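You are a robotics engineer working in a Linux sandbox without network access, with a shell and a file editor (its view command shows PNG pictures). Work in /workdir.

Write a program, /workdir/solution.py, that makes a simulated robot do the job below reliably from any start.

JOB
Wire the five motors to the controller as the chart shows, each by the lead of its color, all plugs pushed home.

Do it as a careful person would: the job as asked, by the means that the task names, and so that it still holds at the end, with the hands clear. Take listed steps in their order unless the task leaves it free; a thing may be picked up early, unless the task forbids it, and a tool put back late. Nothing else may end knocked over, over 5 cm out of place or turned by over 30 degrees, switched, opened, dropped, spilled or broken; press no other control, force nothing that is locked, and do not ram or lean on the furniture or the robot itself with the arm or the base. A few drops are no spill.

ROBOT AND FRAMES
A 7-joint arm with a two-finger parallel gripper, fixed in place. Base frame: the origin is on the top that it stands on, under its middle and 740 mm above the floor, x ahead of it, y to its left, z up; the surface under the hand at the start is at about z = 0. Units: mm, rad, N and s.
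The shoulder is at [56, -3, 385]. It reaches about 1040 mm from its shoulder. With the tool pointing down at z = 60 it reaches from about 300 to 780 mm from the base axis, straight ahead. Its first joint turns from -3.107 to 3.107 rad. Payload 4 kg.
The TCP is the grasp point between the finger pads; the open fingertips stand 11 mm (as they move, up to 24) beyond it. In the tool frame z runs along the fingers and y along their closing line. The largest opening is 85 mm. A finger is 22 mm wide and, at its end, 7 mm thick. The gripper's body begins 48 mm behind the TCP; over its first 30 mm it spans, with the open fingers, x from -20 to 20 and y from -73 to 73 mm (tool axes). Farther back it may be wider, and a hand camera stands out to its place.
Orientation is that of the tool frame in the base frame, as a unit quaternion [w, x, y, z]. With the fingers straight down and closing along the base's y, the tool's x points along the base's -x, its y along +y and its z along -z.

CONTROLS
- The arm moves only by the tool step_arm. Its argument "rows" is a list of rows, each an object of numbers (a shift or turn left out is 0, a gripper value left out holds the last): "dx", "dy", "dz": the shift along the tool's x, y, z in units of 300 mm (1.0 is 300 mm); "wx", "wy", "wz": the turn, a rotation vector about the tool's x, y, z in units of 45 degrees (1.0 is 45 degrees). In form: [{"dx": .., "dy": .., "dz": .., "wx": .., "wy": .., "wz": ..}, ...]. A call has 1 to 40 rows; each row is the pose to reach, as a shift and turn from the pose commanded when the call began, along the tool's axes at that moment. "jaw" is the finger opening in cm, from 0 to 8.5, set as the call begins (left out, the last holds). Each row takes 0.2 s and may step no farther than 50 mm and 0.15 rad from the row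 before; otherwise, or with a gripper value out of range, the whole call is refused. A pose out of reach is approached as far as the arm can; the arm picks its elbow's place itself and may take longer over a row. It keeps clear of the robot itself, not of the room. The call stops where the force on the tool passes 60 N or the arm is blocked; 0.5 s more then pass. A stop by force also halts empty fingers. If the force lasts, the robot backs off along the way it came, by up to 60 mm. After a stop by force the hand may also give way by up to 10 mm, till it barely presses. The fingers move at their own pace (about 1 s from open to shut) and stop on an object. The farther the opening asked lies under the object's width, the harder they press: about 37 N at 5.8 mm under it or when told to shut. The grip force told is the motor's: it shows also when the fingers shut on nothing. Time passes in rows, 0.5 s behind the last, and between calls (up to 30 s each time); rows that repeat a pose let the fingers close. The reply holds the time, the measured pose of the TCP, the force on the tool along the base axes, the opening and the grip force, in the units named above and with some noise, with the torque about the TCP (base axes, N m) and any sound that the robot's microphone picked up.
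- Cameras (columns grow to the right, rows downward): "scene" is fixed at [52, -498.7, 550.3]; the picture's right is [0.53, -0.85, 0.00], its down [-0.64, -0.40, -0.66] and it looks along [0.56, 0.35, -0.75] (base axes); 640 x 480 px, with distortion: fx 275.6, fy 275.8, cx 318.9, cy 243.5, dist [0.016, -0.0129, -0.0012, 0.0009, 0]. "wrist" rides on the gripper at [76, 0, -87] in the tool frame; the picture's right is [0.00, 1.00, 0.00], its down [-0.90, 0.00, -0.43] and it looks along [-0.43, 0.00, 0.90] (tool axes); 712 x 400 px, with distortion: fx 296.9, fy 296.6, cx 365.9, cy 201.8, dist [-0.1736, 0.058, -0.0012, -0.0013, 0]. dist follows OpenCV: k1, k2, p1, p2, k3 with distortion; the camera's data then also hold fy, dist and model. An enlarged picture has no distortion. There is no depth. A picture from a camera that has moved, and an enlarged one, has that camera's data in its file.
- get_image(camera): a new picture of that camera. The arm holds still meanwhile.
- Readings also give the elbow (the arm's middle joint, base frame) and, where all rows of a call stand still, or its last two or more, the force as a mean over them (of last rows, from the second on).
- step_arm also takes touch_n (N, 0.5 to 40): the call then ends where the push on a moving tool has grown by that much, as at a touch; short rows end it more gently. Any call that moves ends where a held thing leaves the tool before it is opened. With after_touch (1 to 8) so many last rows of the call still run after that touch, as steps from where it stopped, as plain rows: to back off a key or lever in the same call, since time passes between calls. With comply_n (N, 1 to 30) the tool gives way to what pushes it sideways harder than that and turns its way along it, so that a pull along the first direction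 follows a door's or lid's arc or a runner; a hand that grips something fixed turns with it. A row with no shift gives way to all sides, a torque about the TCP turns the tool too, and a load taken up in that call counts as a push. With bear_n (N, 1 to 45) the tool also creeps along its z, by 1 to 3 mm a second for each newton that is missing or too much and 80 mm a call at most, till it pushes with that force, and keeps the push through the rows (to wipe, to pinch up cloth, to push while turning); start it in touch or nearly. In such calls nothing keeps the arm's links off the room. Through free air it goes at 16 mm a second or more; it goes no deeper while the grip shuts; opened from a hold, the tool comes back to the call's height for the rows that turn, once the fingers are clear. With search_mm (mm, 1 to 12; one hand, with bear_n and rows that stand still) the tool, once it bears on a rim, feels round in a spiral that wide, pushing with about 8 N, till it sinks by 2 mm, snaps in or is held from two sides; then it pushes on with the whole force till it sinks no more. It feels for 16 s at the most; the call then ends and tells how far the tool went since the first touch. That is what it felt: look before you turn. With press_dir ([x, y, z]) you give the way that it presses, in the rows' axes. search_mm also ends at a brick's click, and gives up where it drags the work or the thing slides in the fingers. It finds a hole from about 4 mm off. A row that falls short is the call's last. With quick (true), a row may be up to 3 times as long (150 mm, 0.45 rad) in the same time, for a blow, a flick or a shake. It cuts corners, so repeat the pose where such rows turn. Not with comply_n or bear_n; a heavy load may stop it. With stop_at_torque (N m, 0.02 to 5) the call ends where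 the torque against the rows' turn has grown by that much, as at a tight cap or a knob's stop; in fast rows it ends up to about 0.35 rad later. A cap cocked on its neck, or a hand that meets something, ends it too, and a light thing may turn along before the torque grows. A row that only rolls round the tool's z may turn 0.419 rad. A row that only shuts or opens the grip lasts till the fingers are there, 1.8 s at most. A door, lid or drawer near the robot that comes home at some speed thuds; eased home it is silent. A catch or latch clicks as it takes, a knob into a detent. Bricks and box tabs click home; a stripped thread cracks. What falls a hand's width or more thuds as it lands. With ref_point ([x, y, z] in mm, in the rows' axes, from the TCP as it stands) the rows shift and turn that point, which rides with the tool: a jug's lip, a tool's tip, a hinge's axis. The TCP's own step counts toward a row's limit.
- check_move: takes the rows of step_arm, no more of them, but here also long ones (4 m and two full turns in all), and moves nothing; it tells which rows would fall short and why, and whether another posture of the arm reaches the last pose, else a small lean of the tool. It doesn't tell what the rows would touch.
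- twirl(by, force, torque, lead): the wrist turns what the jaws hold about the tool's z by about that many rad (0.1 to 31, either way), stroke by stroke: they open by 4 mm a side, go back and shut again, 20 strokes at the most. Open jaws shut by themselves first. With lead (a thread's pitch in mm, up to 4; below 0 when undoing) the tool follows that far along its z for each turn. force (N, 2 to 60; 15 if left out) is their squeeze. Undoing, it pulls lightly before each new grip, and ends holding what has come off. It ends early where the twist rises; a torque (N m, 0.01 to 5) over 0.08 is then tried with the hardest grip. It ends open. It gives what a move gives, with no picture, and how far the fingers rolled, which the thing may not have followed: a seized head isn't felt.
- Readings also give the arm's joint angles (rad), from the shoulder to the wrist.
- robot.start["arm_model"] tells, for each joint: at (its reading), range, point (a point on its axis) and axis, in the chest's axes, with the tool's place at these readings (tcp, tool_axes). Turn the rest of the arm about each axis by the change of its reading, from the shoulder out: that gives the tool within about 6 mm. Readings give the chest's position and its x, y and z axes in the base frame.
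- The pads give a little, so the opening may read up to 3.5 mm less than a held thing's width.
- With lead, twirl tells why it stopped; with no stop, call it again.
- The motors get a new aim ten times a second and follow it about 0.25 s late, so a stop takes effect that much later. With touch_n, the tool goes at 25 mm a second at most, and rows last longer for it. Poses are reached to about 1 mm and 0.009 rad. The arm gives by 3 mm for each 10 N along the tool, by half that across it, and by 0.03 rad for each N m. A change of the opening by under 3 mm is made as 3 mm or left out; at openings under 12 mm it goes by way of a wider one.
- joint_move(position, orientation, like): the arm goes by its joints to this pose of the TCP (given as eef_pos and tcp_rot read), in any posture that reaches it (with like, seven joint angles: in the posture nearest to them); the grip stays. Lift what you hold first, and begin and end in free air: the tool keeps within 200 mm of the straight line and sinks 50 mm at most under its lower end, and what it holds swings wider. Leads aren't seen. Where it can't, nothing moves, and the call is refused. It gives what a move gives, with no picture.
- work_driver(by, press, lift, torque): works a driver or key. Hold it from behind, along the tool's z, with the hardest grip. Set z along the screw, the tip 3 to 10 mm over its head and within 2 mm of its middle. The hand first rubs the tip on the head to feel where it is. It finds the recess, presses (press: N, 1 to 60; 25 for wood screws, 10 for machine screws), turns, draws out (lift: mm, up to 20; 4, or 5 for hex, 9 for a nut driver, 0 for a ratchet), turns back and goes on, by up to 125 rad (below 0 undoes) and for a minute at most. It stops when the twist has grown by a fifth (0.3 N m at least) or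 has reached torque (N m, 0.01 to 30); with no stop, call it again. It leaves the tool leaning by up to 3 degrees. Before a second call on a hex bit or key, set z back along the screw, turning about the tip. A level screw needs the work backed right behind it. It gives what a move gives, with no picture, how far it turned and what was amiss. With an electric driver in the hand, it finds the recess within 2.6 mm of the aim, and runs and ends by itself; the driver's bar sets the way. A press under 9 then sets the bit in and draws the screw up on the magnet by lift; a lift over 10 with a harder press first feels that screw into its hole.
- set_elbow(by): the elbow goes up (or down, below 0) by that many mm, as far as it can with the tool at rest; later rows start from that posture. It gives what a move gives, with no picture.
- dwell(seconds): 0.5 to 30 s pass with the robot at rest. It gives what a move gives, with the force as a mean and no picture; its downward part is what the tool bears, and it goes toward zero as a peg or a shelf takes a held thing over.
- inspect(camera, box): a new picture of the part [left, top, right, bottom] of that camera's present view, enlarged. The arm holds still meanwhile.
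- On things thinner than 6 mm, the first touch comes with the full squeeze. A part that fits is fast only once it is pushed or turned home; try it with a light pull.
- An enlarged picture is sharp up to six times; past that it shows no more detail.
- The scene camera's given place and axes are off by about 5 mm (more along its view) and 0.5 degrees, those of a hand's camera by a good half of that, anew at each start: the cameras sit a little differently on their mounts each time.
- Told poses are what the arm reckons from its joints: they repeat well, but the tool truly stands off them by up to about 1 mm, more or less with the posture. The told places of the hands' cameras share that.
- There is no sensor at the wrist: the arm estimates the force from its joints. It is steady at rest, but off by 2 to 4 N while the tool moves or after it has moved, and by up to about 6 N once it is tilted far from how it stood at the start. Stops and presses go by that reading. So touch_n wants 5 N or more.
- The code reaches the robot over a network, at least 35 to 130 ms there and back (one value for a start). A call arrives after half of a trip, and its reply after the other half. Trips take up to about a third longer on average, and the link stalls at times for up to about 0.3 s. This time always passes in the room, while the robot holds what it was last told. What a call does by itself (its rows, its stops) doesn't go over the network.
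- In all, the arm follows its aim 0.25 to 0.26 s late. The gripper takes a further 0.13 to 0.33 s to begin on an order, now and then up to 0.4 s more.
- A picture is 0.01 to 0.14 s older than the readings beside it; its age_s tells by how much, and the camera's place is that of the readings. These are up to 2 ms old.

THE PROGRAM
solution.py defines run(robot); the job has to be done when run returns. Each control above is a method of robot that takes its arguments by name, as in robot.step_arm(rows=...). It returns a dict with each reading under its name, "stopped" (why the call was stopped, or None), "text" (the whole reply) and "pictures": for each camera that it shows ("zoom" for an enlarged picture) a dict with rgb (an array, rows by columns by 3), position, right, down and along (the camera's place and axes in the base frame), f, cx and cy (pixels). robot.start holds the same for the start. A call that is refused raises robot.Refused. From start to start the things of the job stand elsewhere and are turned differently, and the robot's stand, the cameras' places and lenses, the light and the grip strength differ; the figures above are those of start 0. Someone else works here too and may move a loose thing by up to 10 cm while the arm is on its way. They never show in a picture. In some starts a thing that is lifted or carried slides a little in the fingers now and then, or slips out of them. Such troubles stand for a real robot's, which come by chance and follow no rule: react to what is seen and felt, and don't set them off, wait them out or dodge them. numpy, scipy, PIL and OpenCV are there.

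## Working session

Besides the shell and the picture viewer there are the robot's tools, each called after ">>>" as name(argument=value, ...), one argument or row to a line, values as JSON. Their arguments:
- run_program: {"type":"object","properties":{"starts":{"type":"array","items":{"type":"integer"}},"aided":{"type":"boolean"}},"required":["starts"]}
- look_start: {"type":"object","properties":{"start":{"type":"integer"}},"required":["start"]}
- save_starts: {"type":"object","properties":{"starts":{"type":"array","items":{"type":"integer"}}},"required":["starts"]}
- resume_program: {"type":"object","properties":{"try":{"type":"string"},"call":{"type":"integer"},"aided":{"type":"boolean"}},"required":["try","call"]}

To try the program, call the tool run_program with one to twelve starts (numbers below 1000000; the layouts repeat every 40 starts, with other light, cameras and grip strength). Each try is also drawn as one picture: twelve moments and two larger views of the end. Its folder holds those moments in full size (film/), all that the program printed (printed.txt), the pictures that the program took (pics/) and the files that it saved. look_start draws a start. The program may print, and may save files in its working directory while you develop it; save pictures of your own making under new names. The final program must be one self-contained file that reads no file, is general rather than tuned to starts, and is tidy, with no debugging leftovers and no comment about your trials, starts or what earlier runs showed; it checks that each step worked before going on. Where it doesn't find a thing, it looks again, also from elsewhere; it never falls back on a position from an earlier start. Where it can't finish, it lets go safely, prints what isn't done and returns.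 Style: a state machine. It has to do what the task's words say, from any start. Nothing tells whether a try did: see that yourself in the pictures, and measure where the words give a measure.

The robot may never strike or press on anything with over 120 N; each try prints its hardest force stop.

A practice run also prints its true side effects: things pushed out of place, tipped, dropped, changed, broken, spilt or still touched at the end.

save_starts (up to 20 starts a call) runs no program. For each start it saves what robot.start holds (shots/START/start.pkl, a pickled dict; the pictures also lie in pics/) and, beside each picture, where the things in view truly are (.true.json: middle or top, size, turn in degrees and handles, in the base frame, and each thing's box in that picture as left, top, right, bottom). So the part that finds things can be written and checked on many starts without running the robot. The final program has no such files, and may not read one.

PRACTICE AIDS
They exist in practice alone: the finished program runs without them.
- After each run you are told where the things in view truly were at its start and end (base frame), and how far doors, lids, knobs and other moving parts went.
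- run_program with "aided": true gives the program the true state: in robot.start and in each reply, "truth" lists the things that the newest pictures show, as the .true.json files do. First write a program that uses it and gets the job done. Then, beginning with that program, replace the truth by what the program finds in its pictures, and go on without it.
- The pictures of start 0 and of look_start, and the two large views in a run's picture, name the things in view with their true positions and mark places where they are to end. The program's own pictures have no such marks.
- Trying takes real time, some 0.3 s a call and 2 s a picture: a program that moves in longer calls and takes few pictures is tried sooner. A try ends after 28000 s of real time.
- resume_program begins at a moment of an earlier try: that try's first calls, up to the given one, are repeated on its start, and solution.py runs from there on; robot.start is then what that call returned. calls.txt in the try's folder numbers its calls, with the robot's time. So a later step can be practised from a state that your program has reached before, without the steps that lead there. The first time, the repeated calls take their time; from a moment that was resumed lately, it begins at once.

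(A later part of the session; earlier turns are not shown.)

```bash
cd /workdir && cat src/h_job.py
```

```text
# ---------------------------------------------------------------- the job

MOST_GRASPS = 40
MOST_REMEDIES = 8
# how far a plug that snapped in may seem to stand out, before and after one was heard to come loose
LARGEST_GAPS = (3.0, 1.5)
PULL_LIMIT = 12.0
SMALL_CONTORTION, LARGE_CONTORTION = 0.35, 1.2
HIGH_POSE = Pose([40, -200, 400], hand_axes(np.pi / 2))
# the openings at which the fingers hold each part
HOLDING = {"body": (16.5, 22.5), "boot": (5.0, 9.0), "cord": (1.0, 6.0), "bow": (1.0, 6.0)}
SQUARELY_HELD = 18.6
# forces in N, and turns about the socket's mouth that free a nose which has caught
PRESSES = [(10, (0, 0, 0)), (20, (0, 0, 0)), (28, (0, 0, 0)), (28, (0, -0.07, 0)), (28, (0, 0.07, 0)),
           (28, (0.07, 0, 0)), (34, (0, 0, 0))]
FIRM_PRESSES = PRESSES[:3] + [(36, (0, 0, 0)), (36, (0, -0.07, 0)), (36, (0, 0.07, 0)), (44, (0, 0, 0))]
PUSH_OFFSETS = [UP * z for z in (0, 1.2, -1.2)]
# other places to look from when a look was in vain: (shift along the rail, height, and zoom or distance)
CHART_VARIANTS = [(0, 330, 1.6), (70, 300, 2.0), (-70, 300, 2.0), (160, 360, 1.6), (-160, 360, 1.6), (0, 270, 1.2)]
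SURVEY_VARIANTS = [(0, 330, 80), (-80, 280, 110), (80, 280, 40), (0, 420, 100)]


class Job:
    """The state machine: each state is a method that returns the next one."""

    def __init__(self, robot):
        self.robot = robot
        self.arm = Arm(robot)
        self.rig = None
        self.socket_views = []
        self.wiring = {}
        self.seated = {}
        self.planner = Planner(self.arm, self.wiring, self.seated)
        self.bench = self.plan = self.grip = self.socket = self.mouth = None
        self.grasps = self.vain_surveys = self.held_opening = self.pushes = 0
        self.tries = Counter()
        self.remedies = Counter()
        self.gaps = {}
        self.snapped = set()
        self.largest_gap = LARGEST_GAPS[0]

    def run(self):
        state = self.find_rig
        while state:
            try:
                state = state()
            except self.robot.Refused as refusal:
                print(f"The robot refused a call: {refusal}")
                state = self.report if state in (self.let_go, self.leave) else self.let_go

    # ---- helpers

    def go(self, goal, **options):
        """Travel to a pose over everything in the way; False if the tool didn't get there."""
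        arm = self.arm
        for again in (True, False):
            if not arm.move(*self.planner.route(goal), rest=1, **options) and "touch_n" in options:
                return False
            if arm.is_at(goal):
                return True
            if again and not arm.is_gripping and arm.contortion() > LARGE_CONTORTION:
                self.straighten()
        return False

    def straighten(self):
        """Bring the arm back to its plain posture; if it is far from that, high over the bench."""
        arm = self.arm
        if arm.contortion() < LARGE_CONTORTION:
            arm.straighten(arm.pose)
        else:
            arm.move(arm.pose.shifted(UP * max(0, 240 - arm.pose.p[2])), HIGH_POSE)
            arm.straighten(HIGH_POSE)

    def look_at(self, target, height, behind, zoom=None):
        for pose in self.planner.viewpoints(target, height, behind):
            self.go(pose)
        return self.arm.look(target, zoom) if zoom else self.arm.look()

    def face(self, eye, target, lean):
        """Bring the camera to about this place, the hand leaning toward the rig."""
        axes = hand_axes(np.pi / 2, lean)
        for pose in self.planner.tilted(Pose(eye - axes @ self.arm.mount.p, axes), np.array(target, float)):
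            self.go(pose)

    def withdraw(self, opening):
        """Let go, and draw the fingers back along themselves."""
        self.arm.grip(opening + 1)
        clear = self.arm.pose @ Pose([0, 0, -25], np.eye(3))
        self.arm.move(clear, clear.shifted(35 * UP), pace=15)

    def failed(self):
        self.planner.failures.append((self.plan.part, self.plan.handle.p))

    def is_holding(self):
        """Whether the opening fits the part; to move a lead, the cord next to it will do as well."""
        low, high = HOLDING[self.plan.part]
        return (HOLDING["cord"][0] if self.socket is None else low) < self.arm.opening < high

    def is_home(self, socket):
        return socket in self.snapped and self.gaps.get(socket, 0) < self.largest_gap

    def seat_tool(self, mouth):
        return seat_pose(mouth) @ self.grip.inverse()

    def grip_is_good(self, view):
        """Whether the plug alone is in the fingers and can go in as it is held; its body is measured anew."""
        arm, plan = self.arm, self.plan
        pose = arm.pose @ self.grip
        if not self.is_holding():
            return False
        if plan.part == "boot":
            pose = boot_held_plug(view, plan.plug.colour, pose, arm.pose)
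            if pose is None or arm.opening < max(6.8, self.held_opening - 0.7):
                return False
        else:
            pose, found = held_plug(view, plan.plug.colour, pose, HELD if plan.plug.lies_flat else HELD_ASKEW)
            if found < 0.6 or arm.opening > SQUARELY_HELD or crossed_share(view, plan.plug.colour, pose) > 0.08:
                return False
        self.grip = arm.pose.inverse() @ pose
        return self.planner.allows_plugging(self.grip, self.socket, plan.opening, -3)

    # ---- getting to know the place

    def find_rig(self):
        arm = self.arm
        guesses = [guess for picture in self.robot.start["pictures"].values()
                   for guess in find_rig(colour_maps(View(picture), np.ones(3)))]
        here = arm.pose
        arm.move(here.shifted(UP * max(0, 340 - here.p[2])))
        lookouts = [Pose(rig.out([30, -50, 340]), hand_axes(heading_of(rig.R[:, 1])))
                    for score, rig in sorted(guesses, key=lambda guess: -guess[0])[:1] if score > SURE_RIG]
        bearing = arm.bearing(arm.pose)
        for swing in (0, 0.7, -0.7, 1.4, -1.4, 2.1, -2.1):
            way = bearing * (1 - min(1, abs(swing))) + swing
            lookouts += [Pose(arm.shoulder * [1, 1, 0] + 430 * level(way) + 400 * UP, hand_axes(way + np.pi + side))
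                         for side in (-1.2, 1.2)]
        for lookout in lookouts:
            arm.move(lookout, rest=1)
            view = arm.look()
            for score, self.rig in find_rig(view)[:1]:
                if score > SURE_RIG and self.calibrated():
                    return self.align
        print("The controller and the motors were not found.")
        return self.report

    def calibrated(self):
        """Look at the sockets from several sides, and work in the rig's frame if they are where it has them."""
        arm = self.arm

        def at(x, y, z, swing=0.0):
            return Pose(self.rig.out([x, y, z]), hand_axes(heading_of(self.rig.R[:, 1]) + swing))

        arm.move(at(30, -70, max(340, arm.pose.p[2])), at(30, -40, 250), rest=1)
        view = arm.look()
        score, self.rig = (find_rig(view) + [(0, None)])[0]
        if score > SURE_RIG:
            arm.gains = white_balance(view, self.rig.out(BENCH_PATCH))
            views = self.socket_views = []
            for swing, distance, z in ((0, 110, 150), (-0.6, 75, 80), (0, 60, 75), (0.6, 75, 80)):
                arm.move(at(distance * np.sin(swing), -distance * np.cos(swing), z, swing), rest=2)
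                views.append(arm.look(self.rig.out(SOCKETS[2]), 2.5))
            rig, error, agreeing = calibrate(views, self.rig)
            if agreeing >= 9:
                arm.frame, arm.camera_error = rig, error
                return True
        arm.move(arm.pose.shifted(UP * (400 - arm.pose.p[2])))
        return False

    def align(self):
        """Look at the motors' sockets at both ends of the rail, which settles its heading."""
        arm = self.arm
        for view in self.socket_views:
            view.told = arm.frame.inverse() @ view.told
        ends = [self.look_at(motors.mean(0), 150, 150, 2.3) for motors in (SOCKETS[5:7], SOCKETS[7:])]
        correction, error, agreeing = calibrate(self.socket_views + ends, BASE)
        if agreeing >= 9:
            arm.frame, arm.camera_error = arm.frame @ correction, error
        return self.read_chart

    def read_chart(self):
        """Match the letters on the chart with those on the controller and behind the motors."""
        arm = self.arm
        arm.grip(WIDEST_OPENING)
        for shift, height, zoom in CHART_VARIANTS:
            self.face([30 + shift / 3, -215, height], [30, 30, 90], 0.6)
            views = [arm.look([x, 30, 90], 3.0) for x in (-178, 0, 210)]
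            letters = [socket_letter(views, socket) for socket in range(len(SOCKETS))]
            self.face([30 + shift / 2, -130, height + 70], [30 + shift, 220, 130], 0.75)
            self.wiring.update(read_wiring(arm.look([30 + shift, 220, 130], zoom), letters) or {})
            if self.wiring:
                arm.grip(OPENINGS["body"])
                return self.survey
        print("The chart could not be read.")
        return self.leave

    # ---- choosing

    def survey(self):
        """Look over the bench; after a look in vain, from other places."""
        if "pop" in self.arm.heard:
            self.arm.heard.discard("pop")
            self.gaps.clear()
            self.largest_gap = LARGEST_GAPS[1]
            return self.check_all
        if len(self.seated) == len(SOCKETS):
            return self.check_all
        shift, height, behind = SURVEY_VARIANTS[self.vain_surveys]
        spots = [np.array([x + shift, -135, 0]) for x in (-200, 40, 280)]
        views = []
        for spot in spots if self.arm.pose.p[0] < 40 else spots[::-1]:
            views.append(self.look_at(spot, height, behind))
            if len(views) == 2 and self.arm.contortion() > SMALL_CONTORTION:
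                self.straighten()
        wanted = {colour: len(self.planner.free_sockets(colour)) for colour in self.wiring}
        self.bench = Bench(views, {colour: count for colour, count in wanted.items() if count}, self.seated)
        return self.choose

    def choose(self):
        if self.grasps >= MOST_GRASPS:
            return self.leave
        self.plan = self.planner.choose(self.bench)
        if self.plan is None or self.plan.last_resort and self.vain_surveys < 2:
            self.vain_surveys += 1
            return self.survey if self.vain_surveys < len(SURVEY_VARIANTS) else self.leave
        return self.grasp if self.plan.plug.seen_close else self.look_closely

    def look_closely(self):
        """See from three sides how the chosen plug lies now, and what is next to it."""
        old, views = self.plan.plug, []
        centre = old.plan_view.out([-15, 0, 0])
        for pose in self.planner.viewpoints(centre, 185, 32, CLOSE_LOOK_SWINGS):
            if self.go(pose):
                views.append(self.arm.look(centre, 1.7))
        if len(views) < 3:
            old.seen_close = True
            return self.choose
        found, pose = resting_plug(views, old.colour, old.pose.p)
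        if found < 0.5:
            self.grasps += 1
            self.planner.failures.append(("look", old.pose.p))
            self.planner.fumbles[old.colour] += 1
            return self.survey
        if pose.p[2] < 7 and pose.R[2, 2] > 0.998:
            pose = flat_pose(*pose.p[:2], heading_of(pose.R[:, 0]), BODY_HALF[2])
        plugs = self.bench.plugs
        plugs[plugs.index(old)] = Plug(old.colour, pose, cord_points(views, centre), True, old.end)
        return self.choose

    # ---- handling

    def grasp(self):
        arm, plan = self.arm, self.plan
        self.grasps += 1
        self.vain_surveys = self.pushes = self.held_opening = 0
        self.planner.fumbles[plan.plug.colour] = 0 if plan.last_resort else self.planner.fumbles[plan.plug.colour] + 1
        self.socket = plan.socket
        self.gaps.clear()
        tool, down = plan.tool, plan.tool.R[:, 2]
        planned = tip_height(tool, plan.opening)
        if not self.go(tool.shifted(-HOVER * down)):
            self.failed()
            return self.survey
        arm.grip(plan.opening)
        arm.move(tool.shifted(-30 * down), pace=15, rest=1)
        touched = not arm.move(tool.shifted(4 * (planned < 0.5) * down), pace=3, rest=1, touch_n=6)
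        height = tip_height(arm.pose, plan.opening)
        if height > max(planned + 2, plan.handle.p[2] - 1):
            self.failed()
            self.withdraw(plan.opening)
            return self.survey
        handle = plan.handle.shifted(UP * height * (touched and height < 2))
        if plan.part == "boot" and plan.socket is not None:
            # bring the fingers' edges up against the plug's back, which then takes the push
            advance = BOOT_ADVANCE * plan.plug.plan_view.R[:, 0]
            arm.move(arm.pose.shifted(0.5 * UP + advance), pace=2, rest=1)
            handle = handle.shifted(advance / 2)
        elif touched and height > 2:
            arm.move(arm.pose.shifted(UP))
        arm.grip(0)
        self.held_opening = arm.opening
        grip = arm.pose.inverse() @ handle
        self.grip = between_pads(grip) if plan.part == "body" else Pose(grip.p * [1, 0, 1], grip.R)
        if not self.is_holding():
            self.failed()
            self.withdraw(max(plan.opening, arm.opening + 5))
            return self.survey
        return self.unplug if plan.socket in self.seated else self.lift

    def unplug(self):
        """Pull a plug straight out of its socket."""
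        arm = self.arm
        pulled = arm.move(arm.pose.shifted(-20 * AHEAD), pace=3, rest=1, touch_n=40)
        if not (pulled and self.is_holding()):
            arm.move(self.plan.tool)
            self.withdraw(self.plan.opening)
            return self.check_seat
        del self.seated[self.socket]
        self.snapped.discard(self.socket)
        arm.heard.discard("pop")
        arm.move(arm.pose.shifted(-30 * AHEAD), pace=10)
        return self.carry

    def lift(self):
        """Raise the plug, drawing it out from under the sockets or a cord that lies on it, and see how it is held."""
        arm, plan = self.arm, self.plan
        x, y, _ = plan.plug.pose.out(PLUG_PARTS["nose"][0]).max(0)
        out = arm.pose.shifted(2 * UP - AHEAD * max(0, y + 17) * (RAIL_ENDS[0] < x < RAIL_ENDS[1]))
        clear = out @ Pose([0, 0, -13], np.eye(3))
        drawn = clear.shifted(-30 * plan.plug.plan_view.R[:, 0] * (plan.plug.covered > 3) + 20 * UP)
        if not self.planner.allows(drawn, 0, plan.opening):
            drawn = clear
        raised = Pose(np.r_[drawn.p[:2], clear.p[2] + 45], drawn.R)
        lifted = arm.move(out, clear, raised, pace=5, rest=1, touch_n=PULL_LIMIT)
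        if lifted and plan.socket is not None and self.grip_is_good(arm.look((arm.pose @ self.grip).p, 3.4)):
            return self.carry
        self.failed()
        return self.lay_down

    def carry(self):
        """Bring the plug to a place before its socket, if need be with the whole lead hanging from it."""
        arm, plan = self.arm, self.plan
        seat = self.seat_tool(SOCKETS[self.socket])
        above = seat.shifted(-(STANDOFF + 5) * AHEAD + 45 * UP)
        if plan.laying:
            self.planner.layings_used[self.socket, tuple(plan.laying[0].p)] += 1
            clear = np.minimum(arm.pose.p, [np.inf, -100, np.inf])
            aloft = self.planner.aloft(clear, HANGING_HEIGHT, arm.split(arm.pose)[0]) or plan.laying[:1]
            arrived = (arm.move(aloft[0], pace=25, touch_n=PULL_LIMIT) and arm.move(plan.laying[0], pace=16, rest=1)
                       and arm.move(*plan.laying[1:], above, pace=20))
        else:
            arrived = self.go(above, pace=25)
        if arrived:
            return self.line_up
        self.failed()
        return self.lay_down

    def line_up(self):
        """Find the plug and the socket's mouth in one picture, from where the nose shows against the bench."""
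        arm, self.mouth = self.arm, SOCKETS[self.socket]
        standoff = self.seat_tool(self.mouth).shifted(-STANDOFF * AHEAD)
        arrived = arm.move(standoff, pace=12, rest=2) and arm.is_at(standoff)
        view = arm.look(self.mouth - 46 * AHEAD, 2.7)
        if not (arrived and self.grip_is_good(view)):
            self.failed()
            return self.lay_down
        pixel = find_socket(view, BASE, self.mouth, 3)
        if pixel is not None:
            ray = view.rays(pixel)[0]
            self.mouth = view.pose.p + ray * (ray @ (self.mouth - view.pose.p))
        return self.push

    def push(self):
        arm, plan, socket = self.arm, self.plan, self.socket
        mouth = self.mouth + PUSH_OFFSETS[self.tries[socket] // (1 + (plan.part == "boot")) % len(PUSH_OFFSETS)]
        seat = self.seat_tool(mouth)
        self.tries[socket] += 1
        self.pushes += 1
        arm.move(seat.shifted(-16 * AHEAD), seat.shifted(-13 * AHEAD), pace=8, rest=2)
        if arm.press(seat, AHEAD, mouth, PRESSES):
            self.snapped.add(socket)
        elif self.is_holding():
            # a plug that seems nearly in is only tried with a light pull
            pull = 8 if (seat.p - arm.pose.p) @ AHEAD < 5 else 30
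            if arm.move(seat.shifted(-18 * AHEAD), pace=3, touch_n=pull) and self.is_holding():
                if plan.part == "body" and self.pushes < len(PUSH_OFFSETS):
                    return self.line_up
                arm.move(seat.shifted(-STANDOFF * AHEAD), pace=12)
                self.planner.misses[socket, plan.part] += 1
                return self.lay_down
        self.seated[socket] = plan.plug.colour
        self.planner.fumbles[plan.plug.colour] = 0
        self.withdraw(plan.opening)
        return self.survey if socket in self.snapped else self.check_seat

    def lay_down(self):
        arm, plan = self.arm, self.plan
        if arm.opening > 1:
            place = self.planner.resting_place(plan, self.grip, self.bench) or plan.tool
            ahead = (place @ self.grip).R[:, 0] * min(plan.length, 45)
            if self.go(place.shifted(50 * UP + ahead), pace=25, touch_n=PULL_LIMIT):
                arm.move(place.shifted(15 * UP), pace=10)
            else:
                place = Pose(np.r_[arm.pose.p[:2], place.p[2]], arm.pose.R)
            arm.move(place.shifted(0.5 * UP), pace=3, touch_n=6)
        self.withdraw(plan.opening + 9)
        return self.survey

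    # ---- making sure

    def check_seat(self):
        """Look whether a plug is in its socket, and how far it stands out."""
        socket = self.socket
        seat = seat_pose(SOCKETS[socket])
        for behind in (65, 30):
            gap = seated_plug(self.look_at(seat.p, 175, behind, 3.0), self.seated[socket], seat)
            if gap is not None:
                break
        else:
            del self.seated[socket]
            self.snapped.discard(socket)
            self.gaps.pop(socket, None)
            return self.check_all
        self.gaps[socket] = gap
        if self.is_home(socket) or self.remedies[socket] >= (1 if socket in self.snapped else MOST_REMEDIES):
            return self.check_all
        self.remedies[socket] += 1
        return self.press_home if self.remedies[socket] % 3 else self.begin_anew

    def press_home(self):
        """Push on the back of a plug that is part way in, with the fingers astride its boot."""
        arm, socket, opening = self.arm, self.socket, OPENINGS["boot"]
        seat, gap = seat_pose(SOCKETS[socket]), self.gaps[socket]
        tools = (grasp_pose(seat, hand_axes(0, 0, roll), opening, -BODY_HALF[0], 7) for roll in BOOT_ROLLS)
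        for tool in filter(lambda tool: arm.can_reach(tool, 8), tools):
            behind = tool.shifted(-(gap + 4) * AHEAD)
            self.go(behind.shifted(-45 * tool.R[:, 2]))
            arm.grip(opening)
            if arm.move(behind, pace=4, touch_n=8):
                arm.grip(9)
                if arm.press(tool, AHEAD, SOCKETS[socket], FIRM_PRESSES):
                    self.snapped.add(socket)
                arm.move(arm.pose.shifted(-2 * AHEAD))
            self.withdraw(opening)
            break
        return self.check_seat

    def begin_anew(self):
        """Set about pulling out a plug that won't go home, to put it in afresh."""
        self.plan = self.planner.unplugging_plan(self.socket, self.gaps[self.socket])
        return self.grasp if self.plan else self.check_seat

    def check_all(self):
        """Look at the plugs that haven't been seen in their sockets since the last one was handled."""
        unchecked = [socket for socket in self.seated if socket not in self.gaps]
        if unchecked:
            self.socket = min(unchecked, key=lambda socket: abs(SOCKETS[socket, 0] - self.arm.pose.p[0]))
            return self.check_seat
        return self.leave if len(self.seated) == len(SOCKETS) and "pop" not in self.arm.heard else self.survey

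    # ---- ending

    def let_go(self):
        """Set down whatever is in the fingers, right where they are."""
        arm = self.arm
        if arm.is_gripping:
            arm.move(arm.pose.shifted(-UP * tip_height(arm.pose, arm.opening)), pace=5, touch_n=6)
        self.withdraw(max(arm.opening, OPENINGS["body"]) - 1)
        return self.leave if self.wiring else self.report

    def leave(self):
        for pose in self.planner.viewpoints(BENCH_MIDDLE, 380, 60):
            self.go(pose)
        return self.report

    def report(self):
        if not self.wiring:
            print("Not done: no lead is plugged in.")
        for colour, sockets in self.wiring.items():
            for socket, end in zip(sockets, ("controller", "motor")):
                if socket not in self.seated:
                    print(f"Not done: the {colour} lead is not plugged into the {end}.")
                elif not self.is_home(socket):
                    print(f"Not done: the {colour} plug is not home in the {end}.")
        return None


def run(robot):
    Job(robot).run()
```

```bash
cd /workdir && cat src/a_geom.py src/b_colour.py src/c_rig.py src/c_text.py
```

```text
import functools
import itertools
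import re
from collections import Counter
from dataclasses import dataclass, replace

import cv2
import numpy as np
from scipy.ndimage import gaussian_filter1d, maximum_filter1d
from scipy.optimize import least_squares, linear_sum_assignment
from scipy.spatial.transform import Rotation

UP = np.array([0.0, 0.0, 1.0])


# ---------------------------------------------------------------- geometry

def turn(vector):
    return Rotation.from_rotvec(np.array(vector, float)).as_matrix()


def turn_vector(matrix):
    return Rotation.from_matrix(matrix).as_rotvec()


def unit(vector):
    return vector / np.maximum(np.linalg.norm(vector, axis=-1, keepdims=True), 1e-9)


def level(heading):
    return np.array([np.cos(heading), np.sin(heading), 0.0])


def heading_of(vector):
    return np.arctan2(vector[1], vector[0])


def wrap(angle):
    return (angle + np.pi) % (2 * np.pi) - np.pi


def grid(*axes):
    return np.array(list(itertools.product(*axes)), float)


class Pose:
    """A frame: its origin p and its axes, the columns of R."""

    def __init__(self, p, R):
        self.p, self.R = np.array(p, float), np.array(R, float)

    def __matmul__(self, other):
        return Pose(self.p + self.R @ other.p, self.R @ other.R)

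    def inverse(self):
        return Pose(-self.R.T @ self.p, self.R.T)

    def out(self, points):
        return np.asarray(points, float) @ self.R.T + self.p

    def into(self, points):
        return (np.asarray(points, float) - self.p) @ self.R

    def shifted(self, by):
        return Pose(self.p + by, self.R)

    def turned(self, vector, about):
        return Pose(about + turn(vector) @ (self.p - about), turn(vector) @ self.R)


BASE = Pose(np.zeros(3), np.eye(3))


def hand_axes(heading, lean=0.0, roll=0.0):
    """Tool axes with the fingers down and the camera looking toward heading.

    lean tips the fingers toward heading, roll tips them to its left."""
    ahead = level(heading)
    left = np.cross(UP, ahead)
    return turn(ahead * roll) @ turn(-left * lean) @ np.column_stack([-ahead, left, -UP])


# ---------------------------------------------------------------- pictures

class View:
    """A picture with its camera's pose in a frame; error is the mount's shift and turn in camera axes."""

    def __init__(self, picture, error=np.zeros(6), frame=BASE):
        self.rgb = picture["rgb"]
        axes = Rotation.from_matrix(np.column_stack([picture[k] for k in ("right", "down", "along")]))
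        self.told = frame.inverse() @ Pose(picture["position"], axes.as_matrix())
        self.focal = np.array([picture["f"], picture.get("fy", picture["f"])])
        self.centre = np.array([picture["cx"], picture["cy"]])
        self.dist = np.array(picture.get("dist", np.zeros(5)), float)
        self.size = np.array(self.rgb.shape[1::-1])
        self.maps = {}
        self.correct(error)

    def correct(self, error):
        self.pose = self.told @ Pose(error[:3], turn(error[3:]))

    def project(self, points):
        local = self.pose.into(points)
        depth = np.maximum(local[..., 2], 1.0)
        x, y = local[..., 0] / depth, local[..., 1] / depth
        k1, k2, p1, p2, k3 = self.dist
        r2 = np.minimum(x * x + y * y, 4.0)
        k = 1 + r2 * (k1 + r2 * (k2 + r2 * k3))
        bent = np.stack([x * k + 2 * p1 * x * y + p2 * (r2 + 2 * x * x),
                         y * k + 2 * p2 * x * y + p1 * (r2 + 2 * y * y)], -1)
        return bent * self.focal + self.centre

    def rays(self, pixels):
        bent = (np.asarray(pixels, float).reshape(-1, 1, 2) - self.centre) / self.focal
        flat = cv2.undistortPointsIter(bent, np.eye(3), self.dist, None, None, (3, 40, 1e-9))[:, 0]
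        return unit(np.c_[flat, np.ones(len(flat))] @ self.pose.R.T)

    def at_height(self, pixels, z):
        rays = self.rays(pixels)
        return self.pose.p + rays * (z - self.pose.p[2]) / np.minimum(rays[:, 2:], -1e-3)

    def scale(self, points):
        """Pixels per mm at these points."""
        return self.focal[0] / np.maximum(self.pose.into(points)[..., 2], 1.0)

    def inside(self, pixels, margin=2):
        return ((pixels >= margin) & (pixels < self.size - margin)).all(-1)


def sample(image, pixels):
    """Values of an image at an array of (column, row) places."""
    flat = np.clip(pixels, -9, 9999).astype(np.float32).reshape(-1, 2)
    padded = np.resize(flat, (-(-len(flat) // 1024), 1024, 2))
    values = cv2.remap(image, padded[..., 0], padded[..., 1], cv2.INTER_LINEAR)
    return values.reshape((-1,) + image.shape[2:])[:len(flat)].reshape(pixels.shape[:-1] + image.shape[2:])


def ramp(value, low, high):
    return np.clip((value - low) / (high - low), 0, 1).astype(np.float32)


# ---------------------------------------------------------------- colours

WOOD = np.array([203.0, 168.0, 122.0])
# hue range in degrees, the saturation from which a pixel counts, and the strong and weak colour channel
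LEAD_COLOURS = {"red": (-12, 14, 0.46, 0, 1), "orange": (16, 32, 0.58, 0, 2), "yellow": (32, 68, 0.68, 1, 2),
                "green": (100, 165, 0.33, 1, 0), "blue": (208, 240, 0.38, 2, 0)}


def colour_maps(view, gains):
    """Fill in how much each pixel looks like each lead, the controller, wood and white plastic."""
    smooth = cv2.GaussianBlur(view.rgb.astype(np.float32), (0, 0), 0.7)
    balanced = smooth * gains.astype(np.float32) + 2
    hue, sat, value = cv2.split(cv2.cvtColor(balanced, cv2.COLOR_RGB2HSV))
    hue = np.where(hue > 300, hue - 360, hue)
    lit = ramp(value, 22, 45)
    strength = sat + 0.01 * np.clip(hue - 33, 0, 22) * (hue < 80) + 0.06 * ramp(value, 130, 250)
    # where the red channel is overexposed, orange looks yellowish
    tint = hue - ramp(smooth[..., 0], 243, 253) * np.clip((hue - 22) / 2, 0, 9) * (hue < 80)
    for name, (low, high, least, _, _) in LEAD_COLOURS.items():
        view.maps[name] = (ramp(tint, low - 2, low + 2) * ramp(tint, high + 2, high - 2)
                           * ramp(strength, least - 0.05, least + 0.05) * lit)
    view.maps["lead"] = np.minimum(sum(view.maps[name] for name in LEAD_COLOURS), 1)
    view.maps["balanced"] = balanced
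    r, g, b = cv2.split(np.log(balanced + 4))
    view.maps["teal"] = ramp((g + b) / 2 - r, 0.05, 0.2) * (np.abs(b - g - 0.06) < 0.22) * (value > 24)
    view.maps["wood"] = ramp(sat, 0.2, 0.3) * (np.abs(hue - 34) < 20) * ramp(value, 75, 115)
    view.maps["pale"] = ramp(sat, 0.38, 0.28) * ramp(value, 90, 165)
    view.maps["white"] = ramp(sat, 0.35, 0.22) * ramp(value, 60, 110)
    return view


def lead_masks(view):
    """Where each lead shows in a picture from afar, in which thin blue and green cords pale against the wood."""
    r, g, b = cv2.split(np.log(view.maps["balanced"] + 4))
    window = np.ones((9, 9))
    faint = ((cv2.morphologyEx(np.maximum(g, b) - r, cv2.MORPH_TOPHAT, window) > 0.15)
             & (cv2.morphologyEx(r, cv2.MORPH_BLACKHAT, window) > 0.3) & (cv2.blur(view.maps["wood"], (13, 13)) > 0.45))
    extra = {"blue": faint & (b - g > -0.12), "green": faint & (b - g < -0.2) & (g > r)}
    return {colour: np.float32((view.maps[colour] > 0.5) | extra.get(colour, False)) for colour in LEAD_COLOURS}


def white_balance(view, points):
    """Channel gains that give the bare bench at these points its usual tint."""
    pixels = view.project(points)
    colours = sample(view.rgb, pixels[view.inside(pixels)]).astype(float)
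    colours = colours[(colours.max(1) < 250) & (colours.min(1) > 50)]
    if len(colours) < 20:
        return np.ones(3)
    gains = np.median(WOOD / colours * (colours[:, 1:2] / WOOD[1]), axis=0)
    return np.clip(gains, 0.8, 1.25)


# ---------------------------------------------------------------- the rig
# Rig frame: x along the rail, y from the controller's face backward, z up from the bench.

SOCKET_HEIGHT = 34.0
SOCKET_HALF = np.array([6.85, 3.2])
SOCKETS = np.array([[x, 0.0, SOCKET_HEIGHT] for x in (-76, -38, 0, 38, 76)]
                   + [[x, -11.0, SOCKET_HEIGHT] for x in (-210, -145, 145, 210, 275)])
CONTROLLER_TOP = 67.0
RAIL_ENDS = (-265.0, 330.0)
MOTORS_X = SOCKETS[5:, 0]
BENCH_PATCH = grid(np.linspace(-220, 280, 40), np.linspace(-140, -40, 8), [0])
SURE_RIG = 3.0
# what is expected where: (colour map, weight, points)
RIG_LOOKS = [
    ("teal", 2.0, np.r_[grid(np.linspace(-92, 92, 9), [30, 52, 74], [CONTROLLER_TOP]),
                        grid([-93, -57, -19, 19, 57, 93], [5, 15], [CONTROLLER_TOP])]),
    ("teal", -1.0, np.r_[grid([-106, 106], [10, 40, 70], [CONTROLLER_TOP]),
                         grid(np.linspace(-92, 92, 6), [88], [CONTROLLER_TOP])]),
    ("pale", 0.4, grid(SOCKETS[:5, 0], [13], [CONTROLLER_TOP])),
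    ("pale", 1.0, np.r_[grid(MOTORS_X, [-6], [46]), grid(np.r_[MOTORS_X - 8, MOTORS_X + 8], [-11], [42])]),
    ("pale", -0.5, grid(np.r_[MOTORS_X - 19, MOTORS_X + 19], [-8], [40])),
    ("wood", -0.7, grid(np.r_[MOTORS_X - 13, MOTORS_X + 13], [10, 32], [60])),
    ("teal", -0.7, grid(np.r_[MOTORS_X - 13, MOTORS_X + 13], [10, 32], [60])),
    ("wood", 1.0, grid(np.linspace(-230, 290, 14), [-45, -70], [0]))]


def flat_pose(x, y, yaw, z=0.0):
    return Pose([x, y, z], turn(UP * yaw))


def placed(places, points):
    """The points of a flat-lying model at each of many (x, y, yaw)."""
    cos, sin = np.cos(places[:, 2:]), np.sin(places[:, 2:])
    x = places[:, :1] + cos * points[:, 0] - sin * points[:, 1]
    y = places[:, 1:2] + sin * points[:, 0] + cos * points[:, 1]
    return np.stack([x, y, np.broadcast_to(points[:, 2], x.shape)], -1)


def match(view, looks, places):
    return sum(weight * sample(view.maps[name], view.project(placed(places, points))).mean(1)
               for name, weight, points in looks)


def climb(view, looks, place, steps):
    """Improve a match by searching ever finer grids of (mm, rad) steps."""
    offsets = grid(*[range(-3, 4)] * 3)
    for shift, angle in steps:
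        places = place + offsets * [shift, shift, angle]
        scores = match(view, looks, places)
        place = places[scores.argmax()]
    return scores.max(), place


def find_rig(view):
    """Likely places of the rig as (score, pose), best first."""
    solid = cv2.blur(view.maps["teal"], (5, 5)) > 0.6
    pixels = np.argwhere(solid)[:, ::-1]
    if len(pixels) < 10:
        return []
    spots = view.at_height(pixels[::max(1, len(pixels) // 2000)], CONTROLLER_TOP)[:, :2]
    cells = np.unique(np.round(spots[np.linalg.norm(spots, axis=1) < 950] / 14), axis=0) * 14
    if not len(cells):
        return []
    yaws = np.radians(np.arange(0, 360, 6))
    places = np.array([[x + 40 * np.sin(a), y - 40 * np.cos(a), a]
                       for x, y in cells[::len(cells) // 600 + 1] for a in yaws])
    scores = match(view, RIG_LOOKS, places)
    found = []
    for _ in range(8):
        start = places[scores.argmax()]
        near = (np.linalg.norm(places[:, :2] - start[:2], axis=1) < 35) & (abs(wrap(places[:, 2] - start[2])) < 0.3)
        scores[near] = -9
        score, place = climb(view, RIG_LOOKS, start, [(4, 0.02), (1.5, 0.007)])
        found.append((score, flat_pose(*place)))
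    return sorted(found, key=lambda item: -item[0])


def find_socket(view, rig, socket, reach):
    """Pixel of the middle of a socket's dark mouth, looked for within reach mm, or None."""
    fine = 10
    half_w, half_h = np.round(SOCKET_HALF * fine).astype(int)
    pad = int(reach * fine) + 8
    xs, zs = np.meshgrid(np.arange(-half_w - pad, half_w + pad + 1), np.arange(-half_h - pad, half_h + pad + 1))
    pixels = view.project(rig.out(socket + np.stack([xs, 0 * xs, zs], -1) / fine))
    grey = cv2.GaussianBlur(sample(view.rgb.astype(np.float32).mean(2), pixels), (0, 0), 1.3)
    seen = cv2.erode(view.inside(pixels).astype(np.uint8), np.ones((9, 9)))

    def sides(image, slack):
        across = cv2.blur(cv2.Sobel(image, -1, 1, 0) * seen, (1, 2 * half_h - 11)) / 8
        upward = cv2.blur(cv2.Sobel(image, -1, 0, 1) * seen, (2 * half_w - 11, 1)) / 8
        return [np.roll(cv2.dilate(sign * slope, np.ones((slack, slack))), -sign * half, axis)
                for slope, half, axis in ((across, half_w, 1), (upward, half_h, 0)) for sign in (-1, 1)]

    score = np.min(sides(np.log(grey + 10), 7), axis=0)[half_h + 8:-half_h - 8, half_w + 8:-half_w - 8]
    score = cv2.GaussianBlur(score, (0, 0), 1.5)
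    if score.max() < 0.035:
        return None
    row, col = np.add(np.unravel_index(score.argmax(), score.shape), (half_h + 8, half_w + 8))
    left, right, bottom, top = sides(grey, 1)
    steps = np.arange(-6, 7)
    shifts = []
    for profile in (left[row, col + steps], right[row, col + steps], bottom[row + steps, col], top[row + steps, col]):
        peak = np.maximum(profile - 0.6 * profile.max(), 0) + 1e-9
        shifts.append(peak @ steps / peak.sum())
    offset = [xs[row, col] + np.mean(shifts[:2]), 0, zs[row, col] + np.mean(shifts[2:])]
    return view.project(rig.out(socket + np.array(offset) / fine))


def calibrate(views, rig):
    """Fit the rig's pose and the camera's mount error to the sockets in these views.

    Returns the rig, the error and how many sightings agree with them."""
    state = np.r_[rig.p[:2], heading_of(rig.R[:, 0]), 0.0, np.zeros(6)]

    def apply(state):
        for view in views:
            view.correct(state[4:])
        return flat_pose(*state[:4])

    def misfit(state):
        rig = apply(state)
        misses = [(view.project(rig.out(socket)) - pixel) / scale for view, socket, pixel, scale in sightings]
        return np.r_[np.ravel(misses), state[3] / 4, state[4:7] / 25, state[7:] / 0.035]

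    for reach, slack in ((11, 1.0), (3, 0.3)):
        rig = apply(state)
        sightings = [(view, socket, find_socket(view, rig, socket, reach), view.scale(rig.out(socket)))
                     for view in views for socket in SOCKETS if view.inside(view.project(rig.out(socket)), 20)]
        sightings = [item for item in sightings if item[2] is not None]
        if len(sightings) < 6:
            return rig, np.zeros(6), 0
        for loss in ("soft_l1", "cauchy"):
            state = least_squares(misfit, state, loss=loss, f_scale=slack,
                                  x_scale=[1, 1, 0.005, 1, 1, 1, 1, 0.005, 0.005, 0.005]).x
    misses = np.linalg.norm(misfit(state)[:-7].reshape(-1, 2), axis=1)
    return apply(state), state[4:], int((misses < 0.6).sum())


# ---------------------------------------------------------------- the chart

BAR_HUES = {"red": 2, "orange": 28, "yellow": 52, "green": 135, "blue": 222}
# a patch around a letter, as rows of (rightward, upward) from -1 to 1
LETTER_PATCH = np.stack(np.meshgrid(np.linspace(-1, 1, 64), np.linspace(1, -1, 64)), -1)


def letter(view, pixels, dark):
    """The shape of the letter in the middle of a patch, scaled to a fixed size, or None."""
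    grey = sample(view.maps["balanced"][..., 0], pixels) * (-1 if dark else 1)
    ink = grey > np.percentile(grey[16:-16, 16:-16], [4, 96]).mean()
    count, labels, boxes, _ = cv2.connectedComponentsWithStats(ink.astype(np.uint8))
    weights = np.bincount(labels[16:-16, 16:-16].ravel(), minlength=count)
    weights[0] = 0
    left, top, width, height, _ = boxes[weights.argmax()]
    if not (view.inside(pixels).all() and 20 < height < 60 and 8 < width < 56):
        return None
    shape = np.float32(labels == weights.argmax())[top:top + height, left:left + width]
    shape = cv2.GaussianBlur(cv2.resize(shape, (14, 22), interpolation=cv2.INTER_AREA), (0, 0), 1)
    return unit((shape - shape.mean()).ravel())


def socket_letter(views, socket):
    """The letter on top of the controller behind a socket, or on the card behind a motor."""
    x, on_motor = SOCKETS[socket, 0], socket >= 5
    middle, upward = ([x, 44, 101], [0, 0, 17]) if on_motor else ([x, 13, CONTROLLER_TOP], [0, 17, 0])
    view = min(views, key=lambda view: np.linalg.norm(view.project(middle) - view.size / 2))
    return letter(view, view.project(middle + LETTER_PATCH @ np.array([[17, 0, 0], upward])), dark=on_motor)


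def chart_bars(view):
    """The long, thin coloured lines on pale ground as (their left and right ends, their hue), from the top down."""
    image = view.maps["balanced"]
    low, high = image.min(2), image.max(2)
    paper = cv2.morphologyEx(low, cv2.MORPH_CLOSE, np.ones((25, 25)))
    lines = np.minimum(paper - low, high - low) > 0.22 * paper
    _, labels, boxes, _ = cv2.connectedComponentsWithStats(lines.astype(np.uint8))
    bars = []
    for label in 1 + np.flatnonzero(boxes[1:, cv2.CC_STAT_WIDTH] > 90):
        pixels = np.argwhere(labels == label)[:, ::-1]
        middle = pixels.mean(0)
        _, spread, (way, _) = np.linalg.svd(pixels - middle, full_matrices=False)
        if spread[1] < 0.06 * spread[0]:
            ends = middle + np.outer(np.percentile((pixels - middle) @ way, [0.5, 99.5]), way)
            hue = cv2.cvtColor(np.median(image[labels == label], axis=0)[None, None], cv2.COLOR_RGB2HSV)[0, 0, 0]
            bars.append((ends[np.argsort(view.rays(ends)[:, 0])], hue))
    return sorted(bars, key=lambda bar: -view.rays(bar[0])[:, 2].sum())


def matching(shapes, labels):
    """For each shape the label that it is most like, or None unless that pairs them all off."""
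    if any(shape is None for shape in shapes + labels):
        return None
    likeness = np.array(shapes) @ np.array(labels).T
    order = linear_sum_assignment(-likeness)[1]
    paired = likeness[range(len(shapes)), order]
    return order if paired.min() > 0.6 and (likeness.max(1) - paired).max() < 0.03 else None


def read_wiring(view, letters):
    """For each lead's colour its (controller socket, motor socket), or None if the chart can't be read."""
    # chart coordinates: 0 to 1 along the bars, and one unit from row to row
    corners = grid(range(0, -5, -1), [0, 1])[:, ::-1].astype(np.float32)
    for bars in itertools.combinations(chart_bars(view)[:9], 5):
        ends = np.concatenate([bar[0] for bar in bars])
        warp = cv2.findHomography(corners, ends)[0]
        if warp is None or np.abs(cv2.perspectiveTransform(corners[None], warp)[0] - ends).max() > 4:
            continue
        orders = []
        for x, dark, labels in ((-0.095, False, letters[:5]), (1.08, True, letters[5:])):
            patches = [LETTER_PATCH * [0.07, 0.52] + [x, 0.04 - row] for row in range(5)]
            shapes = [letter(view, cv2.perspectiveTransform(patch, warp), dark) for patch in patches]
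            orders.append(matching(shapes, labels))
        apart = np.abs(wrap(np.radians(np.subtract.outer(list(BAR_HUES.values()), [bar[1] for bar in bars]))))
        rows = linear_sum_assignment(apart ** 2)[1]
        if all(order is not None for order in orders) and apart[range(5), rows].max() < 0.45:
            return {colour: (int(orders[0][row]), 5 + int(orders[1][row])) for colour, row in zip(BAR_HUES, rows)}
    return None
```

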